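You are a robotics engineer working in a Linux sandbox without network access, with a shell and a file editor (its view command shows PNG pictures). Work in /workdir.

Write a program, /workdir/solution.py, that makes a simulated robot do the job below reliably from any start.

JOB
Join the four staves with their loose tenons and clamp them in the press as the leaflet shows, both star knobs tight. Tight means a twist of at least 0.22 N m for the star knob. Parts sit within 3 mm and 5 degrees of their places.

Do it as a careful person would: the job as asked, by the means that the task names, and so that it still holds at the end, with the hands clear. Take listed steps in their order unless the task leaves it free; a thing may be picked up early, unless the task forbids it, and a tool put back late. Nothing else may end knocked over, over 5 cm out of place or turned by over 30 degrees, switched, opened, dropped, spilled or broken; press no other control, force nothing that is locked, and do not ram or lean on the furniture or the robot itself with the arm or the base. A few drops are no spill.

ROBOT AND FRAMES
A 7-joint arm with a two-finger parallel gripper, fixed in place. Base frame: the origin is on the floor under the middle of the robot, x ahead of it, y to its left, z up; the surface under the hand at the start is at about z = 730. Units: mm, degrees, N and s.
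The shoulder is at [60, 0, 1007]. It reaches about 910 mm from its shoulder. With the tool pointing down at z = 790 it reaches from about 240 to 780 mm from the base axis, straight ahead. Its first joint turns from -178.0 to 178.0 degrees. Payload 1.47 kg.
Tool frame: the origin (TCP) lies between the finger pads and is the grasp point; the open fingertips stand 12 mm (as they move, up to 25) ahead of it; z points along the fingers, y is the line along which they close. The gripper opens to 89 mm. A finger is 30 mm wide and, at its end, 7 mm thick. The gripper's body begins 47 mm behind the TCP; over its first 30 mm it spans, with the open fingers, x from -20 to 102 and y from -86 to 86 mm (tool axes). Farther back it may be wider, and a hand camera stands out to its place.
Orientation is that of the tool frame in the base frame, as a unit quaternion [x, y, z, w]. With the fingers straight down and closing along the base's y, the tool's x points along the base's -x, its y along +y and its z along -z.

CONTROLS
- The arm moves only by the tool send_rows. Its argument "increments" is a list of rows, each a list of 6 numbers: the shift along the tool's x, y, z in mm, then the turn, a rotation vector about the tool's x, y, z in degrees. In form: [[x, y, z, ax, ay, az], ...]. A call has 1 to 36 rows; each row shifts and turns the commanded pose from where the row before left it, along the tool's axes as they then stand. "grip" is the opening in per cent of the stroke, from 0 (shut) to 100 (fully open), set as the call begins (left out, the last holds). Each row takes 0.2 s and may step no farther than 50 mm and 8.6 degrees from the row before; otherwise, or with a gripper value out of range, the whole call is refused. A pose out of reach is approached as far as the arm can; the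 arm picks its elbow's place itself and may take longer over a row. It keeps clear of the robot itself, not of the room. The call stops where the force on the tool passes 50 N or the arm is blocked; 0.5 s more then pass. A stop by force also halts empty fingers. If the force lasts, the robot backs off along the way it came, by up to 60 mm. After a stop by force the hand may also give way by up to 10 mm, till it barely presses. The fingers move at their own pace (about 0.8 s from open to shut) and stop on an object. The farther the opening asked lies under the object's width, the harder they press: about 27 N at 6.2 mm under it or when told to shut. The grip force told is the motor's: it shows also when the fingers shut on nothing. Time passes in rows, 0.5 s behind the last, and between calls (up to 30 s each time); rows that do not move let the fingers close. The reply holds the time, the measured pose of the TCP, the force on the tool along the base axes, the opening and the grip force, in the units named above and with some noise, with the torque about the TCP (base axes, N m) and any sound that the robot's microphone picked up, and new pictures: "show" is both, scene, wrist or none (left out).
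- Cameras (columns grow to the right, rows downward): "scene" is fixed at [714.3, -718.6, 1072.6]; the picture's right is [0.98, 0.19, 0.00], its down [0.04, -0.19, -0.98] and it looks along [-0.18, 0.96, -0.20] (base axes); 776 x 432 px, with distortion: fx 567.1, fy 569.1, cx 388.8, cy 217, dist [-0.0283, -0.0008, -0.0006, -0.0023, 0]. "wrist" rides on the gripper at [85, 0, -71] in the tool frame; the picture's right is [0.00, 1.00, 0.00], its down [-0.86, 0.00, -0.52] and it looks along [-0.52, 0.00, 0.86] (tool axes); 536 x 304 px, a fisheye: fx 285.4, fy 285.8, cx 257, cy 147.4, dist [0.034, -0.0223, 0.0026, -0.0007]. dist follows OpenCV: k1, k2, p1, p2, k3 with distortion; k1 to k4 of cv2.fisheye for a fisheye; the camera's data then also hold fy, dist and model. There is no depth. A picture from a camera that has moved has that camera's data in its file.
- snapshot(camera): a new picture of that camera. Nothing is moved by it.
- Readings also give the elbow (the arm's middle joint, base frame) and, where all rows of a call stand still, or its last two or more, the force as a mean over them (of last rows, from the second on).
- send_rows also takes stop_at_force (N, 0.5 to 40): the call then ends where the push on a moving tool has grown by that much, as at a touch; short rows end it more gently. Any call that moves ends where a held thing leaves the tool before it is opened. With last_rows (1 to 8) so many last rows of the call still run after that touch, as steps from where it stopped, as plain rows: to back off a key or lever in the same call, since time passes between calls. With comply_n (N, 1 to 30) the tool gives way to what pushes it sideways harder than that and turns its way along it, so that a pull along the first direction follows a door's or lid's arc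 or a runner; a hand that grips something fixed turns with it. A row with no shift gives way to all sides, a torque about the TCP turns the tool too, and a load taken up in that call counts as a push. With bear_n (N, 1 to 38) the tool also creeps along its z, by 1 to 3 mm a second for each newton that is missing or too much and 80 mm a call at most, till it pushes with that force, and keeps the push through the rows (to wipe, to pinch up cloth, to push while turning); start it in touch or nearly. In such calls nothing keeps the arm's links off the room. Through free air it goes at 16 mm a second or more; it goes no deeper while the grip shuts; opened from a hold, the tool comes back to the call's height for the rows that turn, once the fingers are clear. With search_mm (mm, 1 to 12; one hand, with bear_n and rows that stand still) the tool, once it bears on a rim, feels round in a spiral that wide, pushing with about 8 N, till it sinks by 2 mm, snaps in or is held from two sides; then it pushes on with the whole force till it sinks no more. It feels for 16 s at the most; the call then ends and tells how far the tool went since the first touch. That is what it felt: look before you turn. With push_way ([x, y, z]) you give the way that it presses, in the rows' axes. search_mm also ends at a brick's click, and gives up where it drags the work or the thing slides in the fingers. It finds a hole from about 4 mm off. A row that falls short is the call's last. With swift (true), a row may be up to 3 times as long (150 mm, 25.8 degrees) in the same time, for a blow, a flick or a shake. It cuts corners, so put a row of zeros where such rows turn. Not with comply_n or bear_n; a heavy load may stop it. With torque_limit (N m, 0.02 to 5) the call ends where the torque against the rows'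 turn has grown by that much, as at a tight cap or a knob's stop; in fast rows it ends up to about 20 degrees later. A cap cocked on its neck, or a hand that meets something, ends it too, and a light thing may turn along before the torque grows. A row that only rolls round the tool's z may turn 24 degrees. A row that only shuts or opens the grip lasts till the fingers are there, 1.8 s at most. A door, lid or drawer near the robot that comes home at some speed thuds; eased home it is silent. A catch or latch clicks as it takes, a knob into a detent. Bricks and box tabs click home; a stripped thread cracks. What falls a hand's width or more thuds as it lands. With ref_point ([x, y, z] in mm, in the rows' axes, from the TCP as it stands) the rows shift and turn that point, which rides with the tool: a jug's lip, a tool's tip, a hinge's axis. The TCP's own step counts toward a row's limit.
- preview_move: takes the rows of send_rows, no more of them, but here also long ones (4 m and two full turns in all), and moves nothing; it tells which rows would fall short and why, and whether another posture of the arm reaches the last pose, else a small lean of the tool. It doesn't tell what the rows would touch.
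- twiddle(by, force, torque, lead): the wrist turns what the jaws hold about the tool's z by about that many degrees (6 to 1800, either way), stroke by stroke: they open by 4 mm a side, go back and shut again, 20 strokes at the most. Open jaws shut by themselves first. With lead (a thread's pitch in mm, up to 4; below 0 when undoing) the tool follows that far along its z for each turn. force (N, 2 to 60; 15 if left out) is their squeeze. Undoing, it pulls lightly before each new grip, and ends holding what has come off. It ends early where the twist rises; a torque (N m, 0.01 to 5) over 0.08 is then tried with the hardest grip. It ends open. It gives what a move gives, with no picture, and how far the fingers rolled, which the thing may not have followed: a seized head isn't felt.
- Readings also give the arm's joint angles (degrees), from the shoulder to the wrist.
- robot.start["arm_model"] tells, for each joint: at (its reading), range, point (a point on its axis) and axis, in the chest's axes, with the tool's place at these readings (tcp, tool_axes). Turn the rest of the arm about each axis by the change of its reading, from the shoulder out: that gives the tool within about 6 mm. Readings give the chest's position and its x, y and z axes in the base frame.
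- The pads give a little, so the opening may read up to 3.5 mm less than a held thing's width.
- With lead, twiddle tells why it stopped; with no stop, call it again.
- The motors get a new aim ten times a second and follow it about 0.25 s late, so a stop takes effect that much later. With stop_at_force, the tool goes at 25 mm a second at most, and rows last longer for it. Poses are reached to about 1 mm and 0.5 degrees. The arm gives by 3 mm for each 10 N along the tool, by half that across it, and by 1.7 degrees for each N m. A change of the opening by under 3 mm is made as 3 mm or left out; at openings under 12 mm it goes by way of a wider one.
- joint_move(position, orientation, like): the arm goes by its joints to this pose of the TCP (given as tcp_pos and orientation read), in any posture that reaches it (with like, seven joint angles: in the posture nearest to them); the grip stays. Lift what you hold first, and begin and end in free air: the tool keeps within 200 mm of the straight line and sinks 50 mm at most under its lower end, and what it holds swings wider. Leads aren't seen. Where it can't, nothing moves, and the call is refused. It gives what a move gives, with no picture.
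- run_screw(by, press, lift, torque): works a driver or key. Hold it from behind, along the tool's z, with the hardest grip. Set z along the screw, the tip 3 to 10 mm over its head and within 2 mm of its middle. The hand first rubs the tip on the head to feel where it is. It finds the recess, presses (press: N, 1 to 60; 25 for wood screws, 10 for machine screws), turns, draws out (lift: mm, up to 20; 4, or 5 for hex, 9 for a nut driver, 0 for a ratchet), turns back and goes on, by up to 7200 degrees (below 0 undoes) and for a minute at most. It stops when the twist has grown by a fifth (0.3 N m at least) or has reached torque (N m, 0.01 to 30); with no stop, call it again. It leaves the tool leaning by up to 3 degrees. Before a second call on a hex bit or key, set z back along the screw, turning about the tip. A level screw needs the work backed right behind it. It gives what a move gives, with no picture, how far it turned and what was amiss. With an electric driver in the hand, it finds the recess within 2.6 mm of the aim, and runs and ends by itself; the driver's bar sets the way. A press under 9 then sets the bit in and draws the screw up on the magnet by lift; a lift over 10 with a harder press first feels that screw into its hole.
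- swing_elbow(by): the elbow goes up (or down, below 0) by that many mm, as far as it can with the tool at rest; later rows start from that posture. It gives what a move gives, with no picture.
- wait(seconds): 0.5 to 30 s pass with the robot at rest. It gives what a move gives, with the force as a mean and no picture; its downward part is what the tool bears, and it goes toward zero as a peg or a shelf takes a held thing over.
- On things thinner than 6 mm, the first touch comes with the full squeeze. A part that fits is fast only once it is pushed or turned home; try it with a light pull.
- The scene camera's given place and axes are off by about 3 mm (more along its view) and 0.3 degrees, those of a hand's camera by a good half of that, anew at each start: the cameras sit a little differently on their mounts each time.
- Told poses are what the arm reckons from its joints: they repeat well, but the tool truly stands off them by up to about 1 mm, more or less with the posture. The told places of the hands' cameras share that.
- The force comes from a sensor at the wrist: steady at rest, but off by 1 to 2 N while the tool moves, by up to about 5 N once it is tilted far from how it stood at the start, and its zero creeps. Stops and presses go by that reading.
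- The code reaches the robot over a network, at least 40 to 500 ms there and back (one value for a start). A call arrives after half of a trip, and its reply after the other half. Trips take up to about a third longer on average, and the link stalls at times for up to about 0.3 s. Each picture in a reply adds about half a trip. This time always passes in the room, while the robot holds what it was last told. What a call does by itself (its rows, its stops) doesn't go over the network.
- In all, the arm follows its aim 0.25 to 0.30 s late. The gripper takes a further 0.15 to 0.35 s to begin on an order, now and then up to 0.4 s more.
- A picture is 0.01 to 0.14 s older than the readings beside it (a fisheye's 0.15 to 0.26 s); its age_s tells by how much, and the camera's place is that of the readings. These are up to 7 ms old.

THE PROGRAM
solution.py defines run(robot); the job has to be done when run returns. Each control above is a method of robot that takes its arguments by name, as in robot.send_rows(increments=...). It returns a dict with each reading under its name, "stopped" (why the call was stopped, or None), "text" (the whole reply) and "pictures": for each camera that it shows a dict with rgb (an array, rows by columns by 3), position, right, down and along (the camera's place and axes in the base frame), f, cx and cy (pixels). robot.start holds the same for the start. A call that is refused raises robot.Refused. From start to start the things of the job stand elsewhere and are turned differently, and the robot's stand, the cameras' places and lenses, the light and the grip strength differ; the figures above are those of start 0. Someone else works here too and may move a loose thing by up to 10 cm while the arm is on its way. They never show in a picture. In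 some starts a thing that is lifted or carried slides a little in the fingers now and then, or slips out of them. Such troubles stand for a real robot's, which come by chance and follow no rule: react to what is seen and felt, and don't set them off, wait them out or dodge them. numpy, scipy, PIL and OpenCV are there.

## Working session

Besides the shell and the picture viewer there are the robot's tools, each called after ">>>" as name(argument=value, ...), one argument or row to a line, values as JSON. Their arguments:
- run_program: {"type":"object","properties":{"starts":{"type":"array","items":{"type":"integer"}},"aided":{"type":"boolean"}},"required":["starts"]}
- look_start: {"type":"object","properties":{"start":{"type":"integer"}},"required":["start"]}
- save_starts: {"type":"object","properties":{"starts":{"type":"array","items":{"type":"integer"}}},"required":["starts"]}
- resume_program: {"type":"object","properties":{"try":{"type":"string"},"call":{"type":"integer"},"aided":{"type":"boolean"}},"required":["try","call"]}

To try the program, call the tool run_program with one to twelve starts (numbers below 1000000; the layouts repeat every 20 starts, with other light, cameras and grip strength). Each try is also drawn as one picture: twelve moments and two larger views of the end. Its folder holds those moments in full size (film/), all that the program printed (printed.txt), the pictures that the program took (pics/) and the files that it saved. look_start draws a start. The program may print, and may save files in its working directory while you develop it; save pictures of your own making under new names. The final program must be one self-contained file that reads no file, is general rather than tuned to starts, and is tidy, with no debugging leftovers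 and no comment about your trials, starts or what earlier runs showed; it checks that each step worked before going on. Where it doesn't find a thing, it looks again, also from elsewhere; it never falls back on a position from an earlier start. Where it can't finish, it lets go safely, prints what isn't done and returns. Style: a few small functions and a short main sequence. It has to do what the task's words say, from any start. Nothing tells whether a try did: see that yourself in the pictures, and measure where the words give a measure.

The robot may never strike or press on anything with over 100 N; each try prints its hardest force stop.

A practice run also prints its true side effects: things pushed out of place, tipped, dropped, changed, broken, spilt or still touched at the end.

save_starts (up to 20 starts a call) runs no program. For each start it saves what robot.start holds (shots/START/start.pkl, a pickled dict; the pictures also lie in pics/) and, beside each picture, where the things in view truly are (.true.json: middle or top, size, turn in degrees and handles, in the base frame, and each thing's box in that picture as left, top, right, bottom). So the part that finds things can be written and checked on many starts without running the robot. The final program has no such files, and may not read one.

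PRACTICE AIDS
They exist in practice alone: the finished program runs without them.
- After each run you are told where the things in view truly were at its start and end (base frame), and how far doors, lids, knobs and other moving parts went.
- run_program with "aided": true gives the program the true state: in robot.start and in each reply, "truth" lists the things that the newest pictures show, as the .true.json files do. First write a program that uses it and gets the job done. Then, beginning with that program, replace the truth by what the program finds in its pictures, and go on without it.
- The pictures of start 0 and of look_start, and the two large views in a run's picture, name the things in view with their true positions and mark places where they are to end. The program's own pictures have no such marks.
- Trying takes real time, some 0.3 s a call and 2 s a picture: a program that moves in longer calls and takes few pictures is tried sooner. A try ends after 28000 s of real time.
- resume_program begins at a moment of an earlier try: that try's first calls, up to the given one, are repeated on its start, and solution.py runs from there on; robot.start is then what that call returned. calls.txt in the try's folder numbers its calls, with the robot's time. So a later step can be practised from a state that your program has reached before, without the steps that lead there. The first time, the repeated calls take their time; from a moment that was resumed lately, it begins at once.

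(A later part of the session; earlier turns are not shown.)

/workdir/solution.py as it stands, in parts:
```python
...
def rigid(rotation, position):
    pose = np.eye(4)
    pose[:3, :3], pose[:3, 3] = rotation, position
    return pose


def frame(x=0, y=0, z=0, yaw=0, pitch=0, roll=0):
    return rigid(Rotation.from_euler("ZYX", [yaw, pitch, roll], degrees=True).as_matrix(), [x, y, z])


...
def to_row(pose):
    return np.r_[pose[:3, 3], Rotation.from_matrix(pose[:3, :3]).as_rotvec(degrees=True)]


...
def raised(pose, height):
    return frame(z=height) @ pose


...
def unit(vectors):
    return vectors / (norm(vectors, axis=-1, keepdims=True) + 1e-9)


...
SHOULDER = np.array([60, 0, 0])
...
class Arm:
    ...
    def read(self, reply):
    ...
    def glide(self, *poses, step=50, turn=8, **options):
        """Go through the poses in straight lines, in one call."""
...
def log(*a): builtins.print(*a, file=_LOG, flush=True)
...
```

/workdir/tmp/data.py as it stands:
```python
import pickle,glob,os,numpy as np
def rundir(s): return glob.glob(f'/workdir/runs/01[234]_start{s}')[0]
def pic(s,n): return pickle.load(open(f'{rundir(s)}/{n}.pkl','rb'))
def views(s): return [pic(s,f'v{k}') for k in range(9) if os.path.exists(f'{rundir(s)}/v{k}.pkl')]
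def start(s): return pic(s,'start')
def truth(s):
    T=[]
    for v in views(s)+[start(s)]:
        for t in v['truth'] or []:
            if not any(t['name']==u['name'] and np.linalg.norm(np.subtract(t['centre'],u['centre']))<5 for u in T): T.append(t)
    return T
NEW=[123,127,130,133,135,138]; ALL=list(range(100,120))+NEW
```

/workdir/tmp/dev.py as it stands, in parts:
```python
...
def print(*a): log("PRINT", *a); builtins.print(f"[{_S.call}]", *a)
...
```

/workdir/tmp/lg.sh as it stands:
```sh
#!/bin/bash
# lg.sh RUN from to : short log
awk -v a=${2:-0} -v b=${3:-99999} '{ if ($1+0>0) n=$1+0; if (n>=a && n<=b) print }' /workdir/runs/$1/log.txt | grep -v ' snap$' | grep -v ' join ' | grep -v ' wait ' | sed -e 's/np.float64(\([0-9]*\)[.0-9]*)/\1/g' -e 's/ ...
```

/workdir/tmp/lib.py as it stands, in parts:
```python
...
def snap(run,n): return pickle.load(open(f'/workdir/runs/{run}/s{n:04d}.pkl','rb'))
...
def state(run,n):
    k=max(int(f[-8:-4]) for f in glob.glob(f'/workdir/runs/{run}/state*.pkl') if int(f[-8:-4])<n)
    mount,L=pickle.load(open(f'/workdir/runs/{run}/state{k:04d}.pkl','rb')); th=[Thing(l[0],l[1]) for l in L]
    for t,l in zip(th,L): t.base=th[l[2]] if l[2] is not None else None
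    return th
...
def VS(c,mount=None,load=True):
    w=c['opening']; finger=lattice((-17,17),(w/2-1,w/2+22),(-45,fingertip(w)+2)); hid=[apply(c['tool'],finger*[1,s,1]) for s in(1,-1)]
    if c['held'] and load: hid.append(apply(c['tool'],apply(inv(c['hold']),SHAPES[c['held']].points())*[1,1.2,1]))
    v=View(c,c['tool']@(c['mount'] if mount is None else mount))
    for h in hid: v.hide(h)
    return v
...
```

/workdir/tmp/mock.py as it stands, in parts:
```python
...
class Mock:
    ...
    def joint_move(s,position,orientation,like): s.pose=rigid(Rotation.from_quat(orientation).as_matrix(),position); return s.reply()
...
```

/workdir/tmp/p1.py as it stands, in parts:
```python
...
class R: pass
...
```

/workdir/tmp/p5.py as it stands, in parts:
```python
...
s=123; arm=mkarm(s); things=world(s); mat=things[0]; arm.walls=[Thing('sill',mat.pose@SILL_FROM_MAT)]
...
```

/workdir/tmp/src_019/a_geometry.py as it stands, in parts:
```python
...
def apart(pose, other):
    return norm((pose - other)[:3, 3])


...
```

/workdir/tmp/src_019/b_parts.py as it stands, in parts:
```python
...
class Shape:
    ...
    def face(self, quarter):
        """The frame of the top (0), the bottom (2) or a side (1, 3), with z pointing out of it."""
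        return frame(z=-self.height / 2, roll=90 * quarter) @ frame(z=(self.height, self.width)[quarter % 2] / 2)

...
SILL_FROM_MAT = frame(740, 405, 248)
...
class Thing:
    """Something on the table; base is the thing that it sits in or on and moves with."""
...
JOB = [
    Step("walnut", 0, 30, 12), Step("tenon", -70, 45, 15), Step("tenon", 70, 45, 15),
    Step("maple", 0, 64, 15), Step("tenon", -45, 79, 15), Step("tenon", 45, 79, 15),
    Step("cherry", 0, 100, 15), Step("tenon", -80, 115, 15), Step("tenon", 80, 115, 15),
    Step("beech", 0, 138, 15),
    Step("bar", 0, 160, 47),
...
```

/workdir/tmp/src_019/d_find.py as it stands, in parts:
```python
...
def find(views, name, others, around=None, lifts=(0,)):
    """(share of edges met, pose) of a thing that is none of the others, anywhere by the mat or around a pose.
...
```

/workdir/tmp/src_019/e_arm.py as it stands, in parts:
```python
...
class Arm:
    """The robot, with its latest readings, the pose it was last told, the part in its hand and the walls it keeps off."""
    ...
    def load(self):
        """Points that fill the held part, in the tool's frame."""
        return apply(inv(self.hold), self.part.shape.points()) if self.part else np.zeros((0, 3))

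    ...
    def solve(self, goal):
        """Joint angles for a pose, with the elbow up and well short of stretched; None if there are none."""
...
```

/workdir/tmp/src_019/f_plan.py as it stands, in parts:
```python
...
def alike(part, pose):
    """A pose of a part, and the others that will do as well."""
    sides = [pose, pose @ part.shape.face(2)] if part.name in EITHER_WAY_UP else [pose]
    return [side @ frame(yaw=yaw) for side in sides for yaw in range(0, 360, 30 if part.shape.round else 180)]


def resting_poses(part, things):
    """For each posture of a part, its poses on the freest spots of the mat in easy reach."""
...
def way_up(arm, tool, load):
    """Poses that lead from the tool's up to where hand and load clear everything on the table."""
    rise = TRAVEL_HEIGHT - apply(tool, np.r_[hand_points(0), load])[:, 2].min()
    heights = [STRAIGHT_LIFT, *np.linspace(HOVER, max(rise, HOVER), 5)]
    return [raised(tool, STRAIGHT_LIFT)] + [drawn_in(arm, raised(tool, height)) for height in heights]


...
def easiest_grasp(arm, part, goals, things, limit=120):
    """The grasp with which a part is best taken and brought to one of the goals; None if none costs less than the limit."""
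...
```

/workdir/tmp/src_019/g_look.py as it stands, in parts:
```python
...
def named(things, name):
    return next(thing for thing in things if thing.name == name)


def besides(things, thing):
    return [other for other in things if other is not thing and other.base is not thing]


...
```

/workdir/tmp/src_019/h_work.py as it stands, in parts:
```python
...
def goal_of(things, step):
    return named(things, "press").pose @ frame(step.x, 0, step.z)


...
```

```bash
cd /workdir; cat src/c_*.py src/d_*.py; cat tmp/lg3.sh; cat tmp/dev.py
```

```text
# ---------------------------------------------------------------- fitting shapes to pictures

class View:
    """A wrist picture in colours relative to the mat's, and the pose of the camera that took it."""

    def __init__(self, picture, camera):
        self.lens, self.camera = picture, camera
        self.image = cv2.GaussianBlur(picture["rgb"].astype(np.float32), (0, 0), 0.6) + 10
        teal = self.image[..., 1:].min(2) > 1.35 * self.image[..., 0]
        self.shows_mat = teal.mean() > 0.02
        self.image /= np.median(self.image[teal], 0) if self.shows_mat else np.float32([66, 99, 105])

    def hide(self, points):
        """Blank out what lies behind a solid with these points."""
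        hull = cv2.convexHull(np.int32(self.pixels(apply(inv(self.camera), points)).round()))
        cv2.fillConvexPoly(self.image, hull, (np.nan,) * 3)

    def pixels(self, points):
        """Fisheye projection of points given in the camera's frame."""
        angle = np.arctan2(norm(points[..., :2], axis=-1), points[..., 2])
        radius = angle * np.polyval([*self.lens["dist"][3::-1], 1], angle ** 2)
        scale, centre = [self.lens["f"], self.lens["fy"]], [self.lens["cx"], self.lens["cy"]]
        return np.float32(unit(points[..., :2]) * radius[..., None] * scale + centre)

    def sample(self, points):
        return cv2.remap(self.image, self.pixels(points), None, cv2.INTER_LINEAR, borderValue=(np.nan,) * 3)


def strongest_steps(colours, places, reach):
    """For rows of colours sampled at half-pixel places: where each row's edge is, and how clear (0 to 1)."""
    slope = norm(colours[:, 2:] - colours[:, :-2], axis=2)
    before, here, after, places = slope[:, :-2], slope[:, 1:-1], slope[:, 2:], places[2:-2]
    contrast = np.where((here >= before) & (here >= after), here / colours[:, 2:-2].mean(2), 0)
    best = np.arange(len(here)), (contrast / (contrast + 0.15) * np.exp(-0.7 * (places / reach) ** 2)).argmax(1)
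    fraction = np.clip((after - before)[best] / ((2 * here - before - after)[best] + 1e-6), -1, 1)
    return places[best[1]] + fraction / 4, contrast[best] ** 2 / (contrast[best] ** 2 + 0.1 ** 2)


def unblocked(points, eye, boxes):
    """Which points are seen from the eye past all the boxes."""
    middles, sizes = np.array(boxes).transpose(1, 0, 2)[:, :, None]
    ends = [(middles + side * (sizes / 2 - 1) - points) / (eye - points + 1e-9) for side in (-1, 1)]
    return np.all(np.maximum(np.minimum(*ends).max(2), 0) > np.maximum(*ends).min(2), axis=0)


def edge_offsets(view, shape, pose, reach):
    """Search across the visible edges of a thing, whose pose is given in the camera's frame.

    Returns for each sample the offset of the edge in pixels, its clarity, and how that offset
    answers to a small move of the thing (6 values) and of the camera (6 more).
    """
    points, tangents, *faces = shape.edges.transpose(1, 0, 2)
    rays = points - inv(pose)[:3, 3]
    facing = sum((rays * face).sum(1) < 0 for face in faces)
    shown = (facing == 1) | (facing == 2) & (np.abs(tangents[:, 2]) < 0.5)
    if len(shape.boxes) > 1:
        shown &= unblocked(points, inv(pose)[:3, 3], shape.boxes)
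    points, across = points[shown], unit(np.cross(rays, tangents))[shown]
    pixel = norm(rays[shown], axis=1, keepdims=True) / view.lens["f"]
    places = np.arange(-reach - 1, reach + 1.1, 0.5)
    colours = view.sample(apply(pose, points[:, None] + (across * pixel)[:, None] * places[:, None]))
    seen = np.isfinite(colours).all((1, 2))
    turned = across @ pose[:3, :3].T
    answer = np.c_[across, np.radians(np.cross(points, across)),
                   -turned, -np.radians(np.cross(apply(pose, points), turned))] / pixel
    return *strongest_steps(colours[seen], places, reach), answer[seen]


def fit(views, shape, guess, spread, reaches=(6, 4, 3, 2, 2)):
    """Pull a shape's edges onto those in the views.

    spread: how far the guess (6 values) and the camera's mount (6 more, if given) may be off.
    Returns the share of the edges that were met, along both level axes, the pose, and the mount's correction.
    """
    free, change, prior = len(spread), np.zeros(12), np.diag(1 / np.square(spread))
    for reach in reaches:
        pose, mount = guess @ from_row(change[:6]), from_row(change[6:])
        found = [edge_offsets(view, shape, inv(view.camera @ mount) @ pose, reach) for view in views]
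        offset, clarity, answer = (np.concatenate(column) for column in zip(*found))
        answer, step = answer[:, :free], np.zeros(free)
        for width in reach * np.array([1, 0.5, 0.25, 0.2]):
            weighted = answer.T * clarity / (1 + ((offset - answer @ step) / width) ** 2) ** 2
            step = np.linalg.solve(weighted @ answer + prior, weighted @ offset - prior @ change[:free])
        change[:free] += step
    met = clarity * np.exp(-(offset - answer @ step) ** 2)
    level = np.delete(unit(answer[:, :3]) ** 2, np.abs(guess[2, :3]).argmax(), 1)
    share = np.sqrt(np.prod((met @ level + met.sum() / (2 * len(met) + 10)) / (level.sum(0) + 1)))
    return share, guess @ from_row(change[:6]), from_row(change[6:])


# ---------------------------------------------------------------- finding things

TABLE_HEIGHT = 730
COLOUR_AXES = np.float32([[1 / 3, 1 / 3, 1 / 3], [1, -1, 0], [0, 1, -1]])


def score_of(entry):
    return entry[0]


def best_of(scored):
    return max(scored, key=score_of)[1]


def room(points, things, upward=4):
    """How far each point stays from the things; a gap above a thing counts `upward` times."""
    gaps = np.full(len(points), 1e3)
    for thing in things:
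        local = apply(inv(thing.pose), points)
        for middle, size in thing.shape.boxes:
            outside = np.maximum(np.abs(local - middle) - np.divide(size, 2), 0) * [1, 1, upward]
            gaps = np.minimum(gaps, norm(outside, axis=1))
    return gaps


def colour_map(views, colour, plane, span, cell):
    """A grid over a rectangle of a plane, and how well the views agree that it has this colour (0 to 1)."""
    points = apply(plane, np.dstack(np.meshgrid(*(np.arange(-side / 2, side / 2, cell) for side in span), [0])))
    total, weights = np.log(0.1) * 0.02, 0.02
    for view in views:
        seen = np.float32(apply(inv(view.camera), points))
        off = (np.log(view.sample(seen)) @ COLOUR_AXES.T - colour) / np.float32([0.25, 0.06, 0.06])
        likeness = np.log(0.1 + np.exp(-0.5 * (off ** 2).sum(2)))
        weight = np.isfinite(likeness) * (400 / norm(seen, axis=2)) ** 4
        total, weights = total + np.nan_to_num(likeness) * weight, weights + weight
    return points, np.float32(np.exp(total / weights) - 0.1)


def stand_out(picture, outline):
    """How far a face of this outline (in cells) would stand out from its surroundings, at each cell."""
    half = int(np.abs(outline).max()) + 7
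    face = np.zeros((2 * half + 1,) * 2, np.float32)
    cv2.fillPoly(face, [np.int32(16 * (outline + half))], 1, shift=4)
    rim = cv2.dilate(face, np.ones((9, 9))) - cv2.dilate(face, np.ones((3, 3)))
    inside, around = (cv2.filter2D(picture, -1, k / k.sum()) for k in (face, rim))
    return inside * (1 - around) ** 2


def spots(views, colour, outline, plane, span, allowed=lambda points: True, cell=3):
    """The likeliest places of a face with this colour and outline in a rectangle of a plane, as (score, pose)."""
    points, picture = colour_map(views, colour, plane, span, cell)
    length, width = np.ptp(outline, axis=0)
    yaws = [0] if length < 1.2 * width else np.arange(0, 180, 3)
    scores = np.array([stand_out(picture, outline @ frame(yaw=-yaw)[:2, :2] / cell) for yaw in yaws])
    best = (scores.max(0).ravel() * allowed(points.reshape(-1, 3))).reshape(picture.shape)
    enough = max(0.05, 0.4 * best.max())
    for _ in range(8):
        score, (column, row) = cv2.minMaxLoc(best)[1::2]
        if score > enough:
            yield score, rigid(plane[:3, :3], points[row, column]) @ frame(yaw=yaws[scores[:, row, column].argmax()])
        cv2.circle(best, (column, row), int(max(length / 3, 30) / cell), 0, -1)


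def ground(points, things):
    """The height of the upright things under each point."""
    heights = np.zeros(len(points))
    for thing in things:
        local = apply(inv(thing.pose), points)
        for middle, size in thing.shape.boxes if tilt(thing.pose) < 5 else ():
            over = np.all(np.abs(local - middle)[:, :2] < np.divide(size[:2], 2) - 2, axis=1)
            heights = np.maximum(heights, over * (thing.pose[2, 3] + middle[2] + size[2] / 2))
    return heights


def set_down(shape, middle, level):
    """The pose of a shape whose middle has this place and turn, once it has sunk onto a level or onto levels per point."""
    pose = middle @ frame(z=shape.height / 2)
    return raised(pose, np.max(level - apply(pose, shape.points())[:, 2]))


def ring_guesses(shape, spot, others):
    """The ways in which a spacer or a knob may rest at a spot: flat, leaning, on its rim or on its back."""
    ways = [(0, 0)] + [(yaw, lean) for yaw in range(0, 360, 30) for lean in (44, 90)]
    phases = {0: (0,), 44: (0,), 90: (0,)}
    if shape is SHAPES["knob"]:
        ways, phases = ways + [(0, 180)], {0: (0, 20, 40), 44: (0, 30), 90: (30,), 180: (0, 20, 40)}
    levels = np.unique(ground(apply(spot, np.c_[circle(shape.length + 8), np.zeros(16)]), others))
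    return [set_down(shape, spot @ frame(yaw=yaw, pitch=lean) @ frame(yaw=phase), level)
            for yaw, lean in ways for phase in phases[lean] for level in levels[:2]]


def bar_guesses(shape, spot, roll, others):
    """The ways in which an oblong thing may rest near a spot: level, or with one end up on something."""
    def on_ground(middle):
        return set_down(shape, middle, ground(apply(middle @ frame(z=shape.height / 2), shape.points()), others))

    leans = np.arange(-15, 16, 1.5) if shape.long and shape.bite else (0,)
    reach = np.array([-8, 0, 8]) * (1 if shape.length > 100 else 0.4)
    return [min((on_ground(spot @ frame(x, 0.6 * y, pitch=lean, roll=roll)) for lean in leans),
                key=lambda pose: pose[2, 3] - pose[2, 2] * shape.height / 2) for x, y in product(reach, reach)]


def lies_flat(pose):
    return np.abs(pose[2, :3]).max() > np.cos(np.radians(1.2))


def refit(views, shape, guess):
    """(share of edges met, pose) of a thing near a guess; what lies flat stays so."""
    up = np.abs(guess[2, :3]).round()
    spread = np.r_[4 - 3.9 * up, 0.001 + 8 * up] if lies_flat(guess) else [4, 4, 4, 6, 6, 8]
    return fit(views, shape, guess, spread)[:2]


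def nearest(views, pose, count=3):
    return sorted(views, key=lambda view: apart(view.camera, pose))[:count]


def find(views, name, others, around=None, lifts=(0,)):
    """(share of edges met, pose) of a thing that is none of the others, anywhere by the mat or around a pose.

    lifts: how far above the mat it may lie.
    """
    shape, mat = SHAPES[name], others[0]
    plane, span = mat.pose @ frame(0, 90, -4), (1200, 660)
    if around is not None:
        plane[:2, 3], span = around[:2, 3], (shape.length + 300,) * 2
    postures = [(0, shape.outline, shape.height)]
    if shape.bite and not shape.round:
        postures.append((90, rectangle(shape.length, shape.height), shape.width))

    def allowed(points):
        free = [room(points + [0, 0, rise], others[1:], 1) > 0.4 * shape.width for rise in (6, 90)]
        free += [norm((points - twin.pose[:3, 3])[:, :2], axis=1) > shape.width for twin in others if twin.name == name]
        return np.all(free, axis=0) & (apply(inv(mat.pose), points)[:, 1] > -200)

    found = [(0, (0, None))]
    for (roll, outline, height), lift in product(postures, lifts):
        for score, spot in spots(views, shape.colour, outline, raised(plane, height + lift), span, allowed):
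            for guess in ring_guesses(shape, spot, others) if shape.round else bar_guesses(shape, spot, roll, others):
                met, pose = refit(nearest(views, spot), shape, guess)
                points = apply(pose, shape.points())
                rests = abs(np.min(points[:, 2] - ground(points, others))) < 3 and lies_flat(guess) == lies_flat(pose)
                if rests and allowed(points.mean(0)[None])[0]:
                    found.append((met * score ** 0.3 * (1 if lies_flat(pose) else 0.9), (met, pose)))
    return best_of(found)


def brightness(view, points):
    """The log brightness of points against the mat's; nan where the view does not show them."""
    return np.log(view.sample(apply(inv(view.camera), points)[None])[0]).mean(1)


def fills_hole(views, tenon):
    """Whether a tenon stands at this pose; if not, its dark hole shows."""
    return any(brightness(view, apply(tenon, np.outer([0, -7, -15], [0, 0, 1]))).min() > -0.18 for view in views)


def darkness_of_holes(views, shape, pose):
    """How well a stave's mortises show where this pose would have them."""
    total = 0
    for view, (quarter, holes) in product(views, ((0, shape.holes), (2, shape.holes_below))):
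        face = pose @ shape.face(quarter)
        for hole in holes:
            points = apply(face, np.r_[hole.mean(0), 0] + np.outer([0, -18, 18], [1, 0, 0]))
            (inside, *beside), ray = brightness(view, points), view.camera[:3, 3] - points[0]
            weight = max(unit(ray) @ face[:3, 2] - 0.2, 0) * (400 / norm(ray)) ** 2
            total += weight * np.nan_to_num(0.82 - np.exp(inside - np.mean(beside)))
    return total


def find_mat(views):
    """The mat, with its y pointing away from the robot."""
    shape, fits = SHAPES["mat"], []
    for _, spot in spots(views, shape.colour, shape.outline, frame(300, 0, TABLE_HEIGHT + shape.height), (1600, 2000), cell=10):
        spot = spot @ frame(yaw=180 * (spot[:2, 1] @ spot[:2, 3] < 0))
        fits += [fit(views, shape, spot @ frame(x, y, yaw=yaw), [15, 15, 0.3, 0.001, 0.001, 3], (12, 8, 5, 3, 2))
                 for x, y, yaw in product((-12, 0, 12), (-8, 8), (-1.5, 1.5))]
    expect(fits, "the mat is not in sight")
    return Thing("mat", best_of(fits))


def find_leaflet(views, mat):
    """The leaflet that leans behind the mat, found by where its paper begins: a list of one thing, or none."""
    shape = SHAPES["leaflet"]
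    points, paper = colour_map(views, shape.colour, mat.pose @ frame(0, 240, -8), (1400, 240), 3)
    strip = cv2.blur(paper, (int(shape.length / 3), 6), borderType=cv2.BORDER_CONSTANT)
    score, (column, row) = cv2.minMaxLoc(strip[6:] - 2 * strip[:-6])[1::2]
    foot = rigid(mat.pose[:3, :3], points[row + 3, column])
    fits = [fit(views, shape, foot @ frame(x, roll=63) @ frame(y=shape.width / 2), [20, 3, 5, 0.3, 0.1, 1], (10, 7, 5, 3, 2))
            for x in range(-30, 31, 15)]
    return [Thing("leaflet", best_of(fits))] if score > 0.08 else []
#!/bin/bash
/workdir/tmp/lg.sh $1 $2 $3 | grep -v '^> ' | sed -e 's/\.0 / /g' -e 's/\.0\]/]/g' -e 's/ J7 [-0-9.]*//' -e 's/ M\[[^]]*\]//' -e 's/ ([0-9.]*s)//' -e 's/STOP\([0-9]*\) the force on the tool change/STOP\1/' -e 's/ e\[[^]]*\]//' -e 's/{grip: \([0-9]*\)[.0-9]*}/g\1/'| cut -c1-170


# ================================================================ DEV ONLY
import pickle, time, traceback, builtins
np.set_printoptions(precision=1, suppress=True, linewidth=200)
_LOG = open("log.txt", "w")
_NAME = {'walnut stave':'walnut','maple stave':'maple','cherry stave':'cherry','beech stave':'beech','clamp bar':'bar','nylon spacer':'spacer','star knob':'knob','panel press':'press','tenon block':'block','loose tenon':'tenon'}
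class _S: arm = None; things = None; n = 0; truth = None; call = 0; t = 0; depth = 0
def log(*a): builtins.print(*a, file=_LOG, flush=True)
def print(*a): log("PRINT", *a); builtins.print(f"[{_S.call}]", *a)
def _p(pose): return f"{pose[:3,3]} y{heading(pose[:,0]):.1f} t{tilt(pose):.1f}"
def _true(name, pose):
    c = apply(pose, np.array([0, 0, -SHAPES[name].height / 2]))
    ts = [t for t in _S.truth or [] if _NAME.get(t['name']) == name]
    if not ts: return "T-"
    t = min(ts, key=lambda t: norm(c - t['centre']))
    return f"T{t['centre']} y{t['yaw']} t{t['tilt']} d(local){pose[:3,:3].T @ (t['centre'] - c)}"
class _Proxy:
    def __init__(s, robot): s._r = robot; s.start = robot.start; s.Refused = robot.Refused; pickle.dump(robot.start, open("start.pkl", "wb"))
    def __getattr__(s, name):
        def call(**k):
            _S.call += 1
            try: o = getattr(s._r, name)(**k)
            except Exception as e: log(_S.call, name, "EXC", e); raise
            if o.get("truth") is not None: _S.truth = o["truth"]
            if name == "snapshot":
                a = _S.arm; pic = dict(o["pictures"][k["camera"]]); pic.update(tool=a.pose, opening=a.opening, truth=o.get("truth"), mount=a.mount, hold=a.hold if a.part else None, held=a.part and a.part.name, tcp=a.pose[:3,3], R=a.pose[:3,:3])
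                pickle.dump(pic, open(f"s{_S.call:04d}.pkl", "wb")); log(f"  {_S.call} snap", *([a.part.name, _true(a.part.name, a.pose @ inv(a.hold))] if a.part else []))
            else:
                ex = [l for l in o['text'].split('\n') if l and l.split(':')[0] not in ('time','tcp_pos','orientation','ft_force','moment','opening','finger_force','joint angles','elbow','chest position','chest axes',"joints allow a turn about the tool's z of", "stopped")]
                opts = {x: y for x, y in k.items() if x not in ('increments', 'position', 'orientation', 'like', 'seconds', 'push_way')}
                err = np.array(o['tcp_pos']) - _S.arm.aim[:3, 3] if _S.arm else ''
                if name != "wait" or ex: log(f"  {_S.call} {name[:4]}{len(k.get('increments', '')) or ''} {opts or ''} t{o['time']:.0f} {o['tcp_pos']} e{err} F{o['ft_force']} M{o['moment']} op{o['opening']} J3 {o['joint angles'][2]} J7 {o['joint angles'][6]}", o['stopped'] or '', *ex)
            return o
        return call
def _wrap(name, say):
    f = globals()[name]
    def g(*a, **k):
        t0 = time.process_time()
        r = f(*a, **k); s = say(r, *a, **k)
        if s: log(f"{name}: {s} ({time.process_time()-t0:.1f}s)")
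        return r
    globals()[name] = g
def _enter(name, say):
    f = globals()[name]
    def g(*a, **k):
        log(f"> {name} {say(*a, **k)} @call {_S.call}"); return f(*a, **k)
    globals()[name] = g
_shape_name = lambda shape: next(n for n, s in SHAPES.items() if s.colour is shape.colour)
_find0 = find
def find(*a, **k):
    _S.depth += 1
    try: return _find0(*a, **k)
    finally: _S.depth -= 1
_wrap("find", lambda r, views, name, *a: f"{name} " + ("None" if r[1] is None else f"met {r[0]:.2f} " + _p(r[1]) + " " + _true(name, r[1])))
_wrap("refit", lambda r, views, shape, guess: not _S.depth and f"{_shape_name(shape)} met {r[0]:.2f} {_p(r[1])} moved {to_row(inv(guess) @ r[1])[[0,1,2,5]]} {_true(_shape_name(shape), r[1])}")
_wrap("easiest_grasp", lambda r, arm, part, *a: "None" if r is None else f"cost {r.cost:.1f} face {r.face[:3,2].round()} lean {180-tilt(r.hold):.0f} at {r.hold[:3,3]} open {r.opening:.0f}")
_wrap("calibrate", lambda r, arm, press: f"{to_row(r).round(2).tolist()} {_p(press.pose)} {_true('press', press.pose)}")
_wrap("darkness_of_holes", lambda r, *a: abs(r) < 0.1 and f"{r:.2f}")
_enter("locate", lambda arm, things, thing: thing.name)
_enter("seat", lambda arm, goal, depth: f"{arm.part.name} tool goal {(goal @ arm.hold)[:3,3]}")
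_wrap("touch", lambda r, arm, tool, *a, **k: f"{r:.1f} off {to_row(inv(tool) @ arm.pose)[[0,1,5]]}")
_enter("set_aside", lambda *a: "")
_persevere0 = persevere
def persevere(arm, things, task, *a):
    log(f"==== {task.__name__} {a} @call {_S.call}")
    pickle.dump((arm.mount, [(t.name, t.pose, things.index(t.base) if t.base else None) for t in things]), open(f"state{_S.call:04d}.pkl", "wb"))
    return _persevere0(arm, things, task, *a)
_init0 = Arm.__init__
def _init(s, robot): _init0(s, robot); _S.arm = s
Arm.__init__ = _init
_run0 = run
def run(robot):
    try: _run0(_Proxy(robot)); log("END")
    except Exception as e: log(traceback.format_exc()); builtins.print("CRASH", _S.call, repr(e))
```

```bash
cd /workdir; for s in 306:386:432 307:485:500 310:413:426; do IFS=: read a b c <<< $s; echo == $a; bash tmp/lg.sh 019_start$a $b $c | cut -c1-220; done
```

```text
== 306
refit: bar met 0.91 [349.9 -60.8 762.5] y-90.1 t0.0 moved [0.2 0.2 -0. -0. ] T[350.0 -60.0 751.0] y-90.0 t0 d[-0.8 0.1 -0.5]
 388 send4 t703 [349.8 -60.3 800.3] e[-0.1 0.5 0.4] F[0.2 0.2 0.4] M[-0.04 0.04 0.0] op54.3 J7 -100.3 
 389 send7 {stop_at_force: 8} t705 [351.0 -60.5 783.6] e[1.1 0.3 13.7] F[-0.9 -0.2 2.5] M[-0.04 -0.06 -0.02] op54.3 J7 -100.7 STOP6 the force on the tool change
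PRINT the fingers were held up over the bar
 390 send12 t708 [352.9 -60.9 1049.5] e[1.9 -0.4 -0.6] F[0.0 0.4 -0.5] M[-0.06 0.02 0.0] op54.3 J7 -100.3 
 391 send2 t709 [351.7 -60.1 1050.5] e[0.7 0.4 0.4] F[0.0 0.5 0.0] M[-0.07 0.0 0.0] op54.3 J7 -100.3 
> locate bar @call 391
refit: bar met 0.09 [346.3 -61.4 762.5] y-89.4 t0.0 moved [0.6 -3.6 0. 0.7] T[378.0 -4.0 751.0] y-89.0 t0 d[-57.1 32.2 -0.5]
find: bar met 0.87 [377.6 -4.5 762.6] y-89.4 t0.0 T[378.0 -4.0 751.0] y-89.0 t0 d[-0.5 0.4 -0.6] (2.9s)
easiest_grasp: cost 0.0 face [0. 0. 1.] lean 0 at [-0. 0. 7.4] open 54 (0.2s)
 399 send8 {grip: 60} t723 [377.5 -4.8 860.0] e[-0.1 -0.3 0. ] F[0.3 0.1 0.1] M[-0.02 0.06 0.0] op54.3 J7 -90.5 
refit: bar met 0.89 [378.1 -4.9 762.6] y-89.4 t0.0 moved [0.4 0.5 0. 0. ] T[378.0 -4.0 751.0] y-89.0 t0 d[-0.9 -0.1 -0.6]
 402 send4 t726 [378.5 -5.0 800.3] e[0.4 -0.1 0.3] F[-0.1 0.3 0.4] M[-0.04 -0.01 0.0] op54.3 J7 -90.8 
 403 send8 {stop_at_force: 8} t728 [378.1 -4.8 770.3] e[0. 0.1 0.3] F[0.1 0.3 0.2] M[-0.04 0.03 0.01] op54.3 J7 -91.0 
 404 send1 {grip: 0.0} t730 [378.0 -4.8 770.4] e[-0.1 0.1 0.4] F[-0.1 0.4 0.1] M[0.02 0.0 0.02] op31.9 J7 -91.0 
 405 send4 t732 [378.0 -5.0 790.2] e[0. -0.2 -0.2] F[0.1 0.2 -1.5] M[-0.03 0.02 0.0] op31.9 J7 -90.8 
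 406 send12 t735 [377.4 -4.8 1055.4] e[-0.6 0.2 0.5] F[0.0 0.0 -1.2] M[0.0 0.0 0.0] op31.9 J7 -90.6 
 409 snap bar T[375.0 11.0 1036.0] y-90.0 t0 d[-0.2 -0.8 -0.6]
refit: press met 0.77 [505.2 -59.7 782.6] y-90.2 t0.0 moved [-0.2 0.3 0. 0.1] T[505.0 -60.0 854.0] y-90.0 t0 d[0.3 -0.2 92.4]
 411 send5 t743 [505.8 -59.5 1010.0] e[0.6 0.1 -0.4] F[0.5 0.0 -1.3] M[-0.01 0.08 0.02] op31.9 J7 -97.2 
> seat bar tool goal [505.2 -59.6 950.4] @call 411
 412 send5 t744 [511.1 -59.8 1009.4] e[-0.1 -0.2 -0. ] F[0.4 0.0 -1.4] M[0.0 0.06 0.0] op31.9 J7 -97.2 
 413 send16 {stop_at_force: 2.5} t747 [511.2 -59.9 996.8] e[-0. -0.3 9.4] F[0.0 0.2 0.4] M[0.01 0.02 0.0] op31.9 J7 -97.2 STOP11 the force on the tool change
touch: 46.4 off [-0.4 -0. 0. ]
 414 send6 t749 [505.2 -58.7 1002.3] e[-0. 0.9 0.5] F[0.3 0.3 -1.1] M[-0.05 0.04 0.0] op31.9 J7 -97.1 
 415 send9 {stop_at_force: 2.5} t752 [505.6 -59.7 990.0] e[0.4 -0.1 0.2] F[-0.1 0.1 -1.3] M[-0.02 -0.01 0.01] op31.9 J7 -97.2 
touch: 39.6 off [-0.2 0.4 0. ]
 416 send22 {stop_at_force: 5} t757 [506.2 -59.6 950.0] e[0.6 0.1 1.2] F[-0.2 0.3 0.6] M[-0.03 0.05 0.03] op31.9 J7 -97.3 STOP22 the force on the tool change
 417 send1 {grip: 51.57303370786517} t758 [506.2 -59.6 950.0] e[0. 0. 0.] F[0.2 0.3 0.3] M[-0.05 0.04 0.0] op45.1 J7 -97.3 
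 418 send5 t760 [505.9 -59.8 1035.1] e[-0.3 -0.2 0.1] F[0.0 0.3 0.0] M[-0.05 0.01 0.0] op45.1 J7 -97.3 
refit: bar met 0.56 [505.2 -58.8 942.6] y-90.1 t0.0 moved [-0.9 0. -0. 0. ] T[506.0 -59.0 931.0] y-90.0 t0 d[0.2 0.8 -0.6]
==== assemble (Step(part=spacer x=-138 z=170 depth=25),) @call 420
> locate spacer @call 420
find: spacer met 0.77 [275.4 -159.3 740.6] y-90.2 t0.0 T[275.0 -159.0 735.0] y-102.0 t0 d[-0.3 -0.4 -0.6] (0.3s)
easiest_grasp: cost 7.3 face [0. 0. 1.] lean 0 at [-7. 0. 17.2] open 46 (3.6s)
427 joint_move EXC it found no way there; nothing moved
PRINT a move was refused: it found no way there; nothing moved
> locate spacer @call 427
== 307
find: knob met 0.54 [219.9 -80. 752.1] y-173.5 t43.5 T[226.0 -85.0 744.0] y89.0 t45 d[-0.1 0.1 0.2] (1.2s)
find: knob met 0.67 [221.8 -79.9 754.1] y165.4 t43.8 T[226.0 -85.0 744.0] y89.0 t45 d[2. -0.9 -0.3] (3.2s)
easiest_grasp: None (0.2s)
easiest_grasp: cost 52.2 face [0. 0. 1.] lean 65 at [11.9 0. 13.1] open 64 (1.8s)
493 joint_move EXC it found no way there; nothing moved
PRINT a move was refused: it found no way there; nothing moved
> locate knob @call 493
find: knob met 0.60 [222.4 -78.9 752.7] y168.9 t46.8 T[226.0 -85.0 744.0] y89.0 t45 d[1.6 -0.3 0.4] (1.4s)
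easiest_grasp: None (0.1s)
easiest_grasp: cost 46.2 face [0. 0. 1.] lean 65 at [11.9 0. 8.6] open 64 (3.3s)
500 joint_move EXC it found no way there; nothing moved
PRINT a move was refused: it found no way there; nothing moved
> locate knob @call 500
== 310
refit: bar met 0.56 [504.4 -160. 942.5] y-89.9 t0.0 moved [-0.5 0.6 -0. 0.1] T[505.0 -161.0 931.0] y-90.0 t0 d[1. 0.6 -0.5]
==== assemble (Step(part=spacer x=-138 z=170 depth=25),) @call 414
> locate spacer @call 414
find: spacer met 0.80 [280.1 -256.8 746.4] y178.5 t38.6 T[283.0 -257.0 741.0] y-136.0 t38 d[1.1 0.1 -1.1] (0.6s)
easiest_grasp: None (0.2s)
easiest_grasp: cost 0.0 face [0. 0. 1.] lean 0 at [-0. 0. 17.2] open 46 (0.5s)
421 joint_move EXC it found no way there; nothing moved
PRINT a move was refused: it found no way there; nothing moved
> locate spacer @call 421
```

```bash
cd /workdir; for s in 306:427 307:493 310:421; do IFS=: read a b <<< $s; echo == $a; grep -n "" runs/019_start$a/calls.txt | sed -n "$((b-5)),$((b+2))p" | cut -c1-330; grep -B12 -m1 "EXC" runs/019_start$a/log.txt | grep join | cut -c1-200; done
```

```text
== 306
422:422 765.1 s wait
423:423 765.3 s snapshot
424:424 767.0 s joint_move
425:425 768.2 s wait
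426:426 768.4 s snapshot
427:427 774.9 s joint_move
428:428 776.1 s wait
429:429 776.3 s snapshot
  421 join  t764 [347.3, -162.7, 1054.6] e[0.2 0.1 0.4] F[0.3, -0.4, 0.4] M[0.03, 0.05, 0.03] op45.1 J3 -2.6 J7 -113.7 
  424 join  t767 [254.7, -266.8, 1054.7] e[ 0.1 -0.3  0.5] F[0.3, -1.0, 0.7] M[0.09, 0.08, 0.07] op45.1 J3 -3.3 J7 -113.6 
427 joint_move EXC it found no way there; nothing moved
== 307
488:488 838.5 s wait
489:489 838.6 s snapshot
490:490 839.9 s joint_move
491:491 841.0 s wait
492:492 841.2 s snapshot
493:493 848.7 s joint_move
494:494 849.9 s wait
495:495 850.0 s snapshot
  487 join  t837 [371.3, -109.6, 1054.5] e[0.5 1.3 0.3] F[-0.7, -0.6, 1.0] M[0.01, -0.09, -0.04] op37.3 J3 0.3 J7 -114.1 
  490 join  t840 [297.3, -229.6, 1054.1] e[-0.3 -0.6 -0.1] F[-0.4, -0.4, 1.8] M[-0.06, 0.04, -0.01] op37.3 J3 -2.9 J7 -113.5 
493 joint_move EXC it found no way there; nothing moved
== 310
416:416 742.4 s wait
417:417 742.6 s snapshot
418:418 744.3 s joint_move
419:419 745.5 s wait
420:420 745.7 s snapshot
421:421 749.6 s joint_move
422:422 750.8 s wait
423:423 751.0 s snapshot
  415 join  t741 [308.8, -229.6, 1054.4] e[ 0.1 -0.2  0.2] F[-0.6, -1.7, 0.5] M[0.18, -0.03, 0.07] op46.4 J3 -0.3 J7 -114.2 
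  418 join  t744 [194.9, -310.6, 1054.3] e[-0.5 -0.6  0.1] F[-0.4, -1.2, 0.3] M[0.13, 0.0, 0.09] op46.4 J3 1.1 J7 -114.9 
421 joint_move EXC it found no way there; nothing moved
```

```bash
cd /workdir; cat tmp/lib.py; cat tmp/p1.py; cat tmp/p5.py; cat tmp/ed.py; python -c "
import pickle;s=pickle.load(open('runs/019_start306/start.pkl','rb'));print(s['arm_model'])"
```

```text
import sys,glob; sys.path.insert(0,'/workdir/tmp')
from data import *
exec(''.join(open(f).read() for f in sorted(glob.glob('/workdir/src/[a-z]_*.py'))))
np.set_printoptions(precision=2,suppress=True,linewidth=200)
NAME={'walnut stave':'walnut','maple stave':'maple','cherry stave':'cherry','beech stave':'beech','clamp bar':'bar','nylon spacer':'spacer','star knob':'knob','panel press':'press','tenon block':'block','loose tenon':'tenon','striped board parts board':'mat','striped board leaflet':'leaflet'}
def tpose(t):
    z=782 if t['name']=='panel press' else t['foot_top_z'][1]
    if t['tilt']>10: z=t['centre'][2]
    return frame(*t['centre'][:2],z,t['yaw'])
def toolof(c): return rigid(c['R'],c['tcp'])
def fingers(c):
    w=c['opening']/2; g=np.array(list(product(np.linspace(-17,17,3),(-1,22),np.linspace(-45,15+max(0,(89-2*w)/4),5))))
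    return [apply(toolof(c),(g+[0,w,0])*[1,s,1]) for s in(1,-1)]
def camof(c): return rigid(np.transpose([c[k] for k in('right','down','along')]),c['position'])
def OV(c,hid,mount):
    v=View(c,camof(c)@mount)
    for h in hid: v.hide(h)
    return v
def V(c): return OV(c,fingers(c),np.eye(4))
def draw(c,items,mount=np.eye(4),k=3,crop=None):
    v=OV(c,[],np.eye(4)); im=cv2.resize(c['rgb'],None,fx=k,fy=k,interpolation=cv2.INTER_CUBIC); im=(255*(im/255)**.7).astype(np.uint8)
    for shape,pose in items:
        M=inv(v.camera@mount if norm(mount[:3,3])<20 else c['tool']@mount)@pose; P,T,A,B=shape.edges.transpose(1,0,2); r=P-inv(M)[:3,3]; seen=np.minimum((r*A).sum(1),(r*B).sum(1))<0
        q=(v.pixels(apply(M,P[seen]))+.5)*k-.5
        for x,y in q: cv2.circle(im,(int(x*16),int(y*16)),16,(255,0,0),-1,cv2.LINE_AA,4)
    if crop:
        x,y=q.mean(0).astype(int); im=cv2.getRectSubPix(im,(crop,crop),(float(x),float(y)))
    return im
def save(ims,n=3,f='a'):
    ims=list(ims)
    while len(ims)%n: ims.append(ims[0]*0)
    cv2.imwrite(f'/workdir/tmp/{f}.png',np.vstack([np.hstack(ims[i:i+n]) for i in range(0,len(ims),n)])[:,:,::-1])
_M={}
def mountof(s):
    if s not in _M:
        P0=tpose([t for t in truth(s) if t['name']=='panel press'][0])
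        vs=[V(pic(s,n)) for n in('c00','c01','c02','c10','c11','c12')] if s in NEW else [V(c) for c in views(s)]
        _M[s]=fit(vs,SHAPES['press'],P0,[5,5,2,.01,.01,2,2,2,2,.2,.2,.2] if s in NEW else [.7,.7,.5,.01,.01,.1,2,2,2,.2,.2,.2],(8,6,4,3,2,2,2))[2]
    return _M[s]
def VM(s,c):
    v=V(c); v.camera=v.camera@mountof(s); return v
def snap(run,n): return pickle.load(open(f'/workdir/runs/{run}/s{n:04d}.pkl','rb'))
def snaps(run): return sorted(int(f[-8:-4]) for f in glob.glob(f'/workdir/runs/{run}/s[0-9]*.pkl'))
def state(run,n):
    k=max(int(f[-8:-4]) for f in glob.glob(f'/workdir/runs/{run}/state*.pkl') if int(f[-8:-4])<n)
    mount,L=pickle.load(open(f'/workdir/runs/{run}/state{k:04d}.pkl','rb')); th=[Thing(l[0],l[1]) for l in L]
    for t,l in zip(th,L): t.base=th[l[2]] if l[2] is not None else None
    return th
_RM={}
def runmount(run):
    if run not in _RM:
        ns=snaps(run); m=snap(run,ns[-1])['mount']
        if norm(m[:3,3])<20:
            P=named(state(run,130),'press').pose
            cs=[c for c in(snap(run,n) for n in ns if n<60) if norm(apply(inv(P),c['tool'][:3,3])[:2]*[1,6])<40]
            m0=inv(cs[0]['tool'])@camof(cs[0])
            m=m0@fit([VS(c,m0) for c in cs],SHAPES['press'],P,[5,5,2,.01,.01,2,3,3,3,.3,.3,.3],(8,6,4,3,2,2,2))[2]
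        _RM[run]=m
    return _RM[run]
def VS(c,mount=None,load=True):
    w=c['opening']; finger=lattice((-17,17),(w/2-1,w/2+22),(-45,fingertip(w)+2)); hid=[apply(c['tool'],finger*[1,s,1]) for s in(1,-1)]
    if c['held'] and load: hid.append(apply(c['tool'],apply(inv(c['hold']),SHAPES[c['held']].points())*[1,1.2,1]))
    v=View(c,c['tool']@(c['mount'] if mount is None else mount))
    for h in hid: v.hide(h)
    return v
def tr(c,name,pose):
    ts=[t for t in c['truth'] if NAME.get(t['name'])==name]
    if not ts: return None
    m=apply(pose,np.array([0,0,-SHAPES[name].height/2])); t=min(ts,key=lambda t:norm(m-t['centre']))
    d=pose[:3,:3].T@(t['centre']-m)
    if name=='press': d[2]-=93
    return np.r_[d,(t['yaw']-heading(pose[:,0])+90)%180-90]
from lib import *
import time,sys
from multiprocessing import Pool
class R: pass
def world(s):
    T=truth(s); pr=tpose([t for t in T if t['name']=='panel press'][0])
    if pr[:2,1]@pr[:2,3]<0: pr=pr@frame(yaw=180)
    mat=Thing('mat',pr@frame(0,-50,-42)); things=[mat]
    things+=find_leaflet([V(c) for c in views(s)],mat); things.append(Thing('press',pr))
    for t in T:
        n=NAME.get(t['name'])
        if n in LOOSE:
            p=tpose(t)
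            if n=='spacer': p[:3,:3]=pr[:3,:3]
            if t['tilt']>10:
                vs=[VM(s,pic(s,k[:-4])) for k in os.listdir(rundir(s)) if k.startswith(n) and k[-5] in 'ab']+[VM(s,c) for c in views(s)]; p=find(vs,n,[mat]+things[1:3],p)[1]
            things.append(Thing(n,p))
    b=named(things,'block')
    return things+[Thing('tenon',b.pose@k,b) for k in SOCKETS]
def mkarm(s):
    r=R(); r.start=pickle.load(open(f'/workdir/shots/{s%20}/start.pkl','rb')); return Arm(r)
def plan(arm,things,part,step,always=False):
    line=''
    for k in range(5):
        others=besides(things,part); goals=alike(part,goal_of(things,step)) if tilt(part.pose)<15 or not part.shape.round else []
        g=easiest_grasp(arm,part,goals,others,40); direct=bool(g); tier=''
        if not g:
            for tier,goals in enumerate(resting_poses(part,others)):
                if g:=easiest_grasp(arm,part,goals,others): break
        if not g: return line+f' {part.name}:NONE'
        hold=g.face@g.hold; a=awkwardness(arm,part.pose@hold,g.opening,part,hold,others); b,goal=easiest_goal(arm,part,settled(g.face,g.hold),g.width,goals,others)
        if g.cost+a+b>6 or not direct or line or always: line+=f' {part.name[:3]}{tier}(t{tilt(part.pose):.0f}):l{180-tilt(g.hold):.0f},c{g.cost:.0f}+{a:.0f}+{b:.0f}'
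        if direct: return line
        part.pose,part.base=goal,None
        if (part.name,tier) in (('spacer',1),('knob',1),('bar',1)): part.pose=frame(*goal[:2,3],740+part.shape.height,heading(goal[:,0]))
    return line+' LOOP'
def one(s):
    cv2.setNumThreads(1)
    arm=mkarm(s); things=world(s); arm.walls=[Thing('sill',things[0].pose@SILL_FROM_MAT)]; line=f'{s}'; t0=time.time(); press=named(things,'press')
    for step in JOB:
        loose=[t for t in things if t.name==step.part and t.base is not press]
        if not loose: line+=f' {step.part}:missing'; continue
        part=min(loose,key=lambda t:apart(t.pose,goal_of(things,step)))
        line+=plan(arm,things,part,step)
        part.pose,part.base=goal_of(things,step),press
    return line+f' {time.time()-t0:.0f}s'
if __name__=='__main__':
  with Pool(2) as P:
    for l in P.imap(one,[int(a) for a in sys.argv[1:]] or [100,101,102,123,104,105,106,127,108,109,130,111,112,133,114,135,116,117,138]): print(l,flush=True)
from p1 import *
s=123; arm=mkarm(s); things=world(s); mat=things[0]; arm.walls=[Thing('sill',mat.pose@SILL_FROM_MAT)]
part=[t for t in things if t.name=='spacer'][1]; others=[t for t in besides(things,part) if t.name not in('tenon',)]
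for g in grasps(part.shape):
    hold=g.face@g.hold; tool=part.pose@hold
    if slants(part.pose,hold)[0]==np.inf or g.opening<40 or abs(heading(tool[:,2]))>50 or tilt(g.hold)>155: continue
    a=arm.solve(tool); P=apply(tool,hand_points(g.opening))
    line=f'lean {180-tilt(g.hold):.0f} dir {heading(tool[:,2]):.0f} c{g.cost:.0f} z{P[:,2].min():.0f} J4 {None if a is None else round(a[3])} J7 {None if a is None else round(a[6])} wall {room(P,arm.walls,1).min():.0f} things {room(P,others).min():.0f}'
    if a is not None:
        for w in way_up(arm,tool,np.zeros((0,3))): line+=f' | {apart(w,raised(tool,(w-tool)[2,3])):.0f} {crowding(arm,w,hand_points(g.opening),others):.0f}'
    print(line)
def sub(f,a,b):
    f='/workdir/src/'+f if '/' not in f else f
    s=open(f).read(); assert s.count(a)==1,(f,a,s.count(a)); open(f,'w').write(s.replace(a,b))
def func(f,name,new):
    import re
    f='/workdir/src/'+f; s=open(f).read()
    m=re.search(r'^def '+name+r'\(.*?(?=^\S|\Z)',s[:],re.S|re.M); 
    i=m.start(); j=re.compile(r'^\S',re.M).search(s,s.index('\n',i)+1); j=j.start() if j else len(s)
    open(f,'w').write(s[:i]+(new.strip('\n')+('\n\n\n' if j<len(s) else '\n') if new else '')+s[j:])
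{'at': [33.16, -3.36, 0.23, 99.46, 0.0, 83.95, -146.58], 'range': [[-175.0, 175.0], [-116.0, 118.0], [-175.0, 175.0], [-3.0, 181.0], [-175.0, 175.0], [-95.0, 178.0], [-175.0, 175.0]], 'point': [[60.0, 0.0, 0.0], [60.0, 0.0, 0.0], [45.6, -9.4, 292.5], [89.4, 19.4, 295.6], [380.6, 211.4, 336.3], [380.6, 211.4, 336.3], [444.0, 253.2, 239.2]], 'axis': [[0.0, 0.0, 1.0], [-0.547, 0.8371, 0.0], [-0.0491, -0.0321, 0.9983], [-0.5504, 0.8349, -0.0002], [0.8302, 0.5473, -0.1062], [-0.5504, 0.8349, -0.0002], [-0.0005, -0.0006, -1.0]], 'slides': [False, False, False, False, False, False, False], 'tcp': [443.9, 253.1, 89.4], 'tool_axes': [[-1.0, 0.0005, 0.0005], [0.0005, 1.0, -0.0006], [-0.0005, -0.0006, -1.0]]}
```

```bash
cd /workdir; cat > tmp/r1.py <<'E'
from p1 import *
for run,n,name in (('019_start306',426,'spacer'),('019_start307',492,'knob'),('019_start310',420,'spacer')):
    r=R(); r.start=pickle.load(open(f'/workdir/runs/{run}/start.pkl','rb')); arm=Arm(r)
    things=state(run,n); arm.walls=[Thing('sill',things[0].pose@SILL_FROM_MAT)]
    c=snap(run,n); cs=[VS(snap(run,k)) for k in (n-3,n)]
    press=named(things,'press'); step=JOB[11] if name=='spacer' else JOB[13]
    loose=[t for t in things if t.name==name and t.base is not press]
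    part=min(loose,key=lambda t:apart(t.pose,goal_of(things,step)))
    part.pose=find(cs,name,besides(things,part),part.pose)[1]
    others=besides(things,part)
    goals=alike(part,goal_of(things,step)) if abs(part.pose[2,2])>.96 else []
    g=easiest_grasp(arm,part,goals,others,40)
    if not g:
        for goals in resting_poses(part,others):
            if g:=easiest_grasp(arm,part,goals,others): break
    tool=part.pose@g.face@g.hold; w=way_up(arm,tool,np.zeros((0,3)))[-1]
    print(run,'from',c['tool'][:3,3],arm.solve(c['tool']),'\n to',w[:3,3],'x',w[:3,0],'z',w[:3,2],arm.solve(w), Rotation.from_matrix(w[:3,:3]).as_quat().tolist())
E
cd tmp; python r1.py
```

```text
019_start306 from [ 254.8 -266.7 1054.7] [ -74.21  -24.2     0.    128.9    28.2    87.16 -114.79] 
 to [ 268.36 -159.29 1050.  ] x [-1.  0.  0.] z [-0. -0. -1.] [-37.43 -43.28   0.   139.43   0.    83.85 142.82] [0.001894678034032879, 0.9999982050959626, -1.0516479694867485e-08, -2.4397063044740238e-08]
019_start307 from [ 298.2 -228.5 1053.9] [ -64.05  -24.11    0.    128.87   28.04   87.16 -114.38] 
 to [ 223.22  -79.33 1053.69] x [-0.58  0.76  0.31] z [-0.22  0.22 -0.95] [ -31.74  -43.44    0.    137.1     4.08  104.09 -159.04] [0.43510331649519846, 0.8863834415819427, 0.04972431950751953, -0.15012325107638727]
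019_start310 from [ 195.3 -310.1 1054.2] [ -86.14  -22.85    0.    127.88   28.21   86.43 -114.6 ] 
 to [ 269.3  -256.39 1053.93] x [ 0.78 -0.02  0.62] z [ 0.62 -0.02 -0.78] [-73.28 -44.64   0.   149.06  39.9   67.06 -84.96] [0.94364182822935, -0.013301778102742776, 0.3306157688275587, 0.007508403148298188]
```

```bash
cd /workdir; cat tmp/build.py; cat > tmp/x3.py <<'E'

def _run0(robot):
    arm=Arm(robot)
    def jm(goal,like=True):
        a=arm.solve(goal); k=dict(like=a.tolist()) if like and a is not None else {}
        try:
            o=robot._r.joint_move(position=goal[:3,3].tolist(),orientation=Rotation.from_matrix(goal[:3,:3]).as_quat().tolist(),**k); arm.read(o); arm.aim=goal
            log('ok ',like,goal[:3,3],'want',a,'got',arm.angles,o['elbow']); return True
        except robot.Refused as e:
            log('REF',like,goal[:3,3],'want',a,e); return False
    def home(az=-54): 
        low = frame(*SHOULDER[:2], 900, az) @ frame(330, yaw=-90, pitch=210); jm(way_up(arm,low,arm.load())[-1])
    G=[([268.36,-159.29,1050.],[0.0019,1,0,0]),([223.22,-79.33,1053.69],[0.4351,0.88638,0.04972,-0.15012]),([269.3,-256.39,1053.93],[0.94364,-0.0133,0.330616,0.0075])]
    home(0)
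    for p,q in G:
        g=rigid(Rotation.from_quat(q).as_matrix(),p); log('-----')
        home()
        log(robot._r.preview_move(increments=[to_row(inv(arm.pose)@g).tolist()])['text'])
        for like in (True,False):
            if jm(g,like): home()
        out=unit((g[:3,3]-SHOULDER)[:2])
        for d in (20,40,60,80,120):
            if jm(frame(*out*d)@g):
                arm.glide(g); log('glide',arm.pose[:3,3],arm.angles,arm.stopped); break
        home()
        for d in (-30,30,60):
            if jm(raised(g,d)): home()
    for yaw,pitch in ((0,180),(90,180),(170,180),(170,150),(170,135),(0,150),(90,150),(90,130)):
        log('scan',yaw,pitch); home(-20)
        for r in range(420,150,-20):
            if not jm(frame(*SHOULDER[:2],1055,-20)@frame(r,yaw=yaw,pitch=pitch)): break
E
python tmp/build.py dev x3; tail -5 solution.py
```

```text
import sys,glob
s=''.join(open(f).read() for f in sorted(glob.glob('/workdir/src/[a-z]_*.py')))
for f in sys.argv[1:]: s+=open(f'/workdir/tmp/{f}.py').read()
open('/workdir/solution.py','w').write(s); compile(s,'s','exec'); print(s.count('\n'),'lines')
1273 lines
            if jm(raised(g,d)): home()
    for yaw,pitch in ((0,180),(90,180),(170,180),(170,150),(170,135),(0,150),(90,150),(90,130)):
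        log('scan',yaw,pitch); home(-20)
        for r in range(420,150,-20):
            if not jm(frame(*SHOULDER[:2],1055,-20)@frame(r,yaw=yaw,pitch=pitch)): break
```

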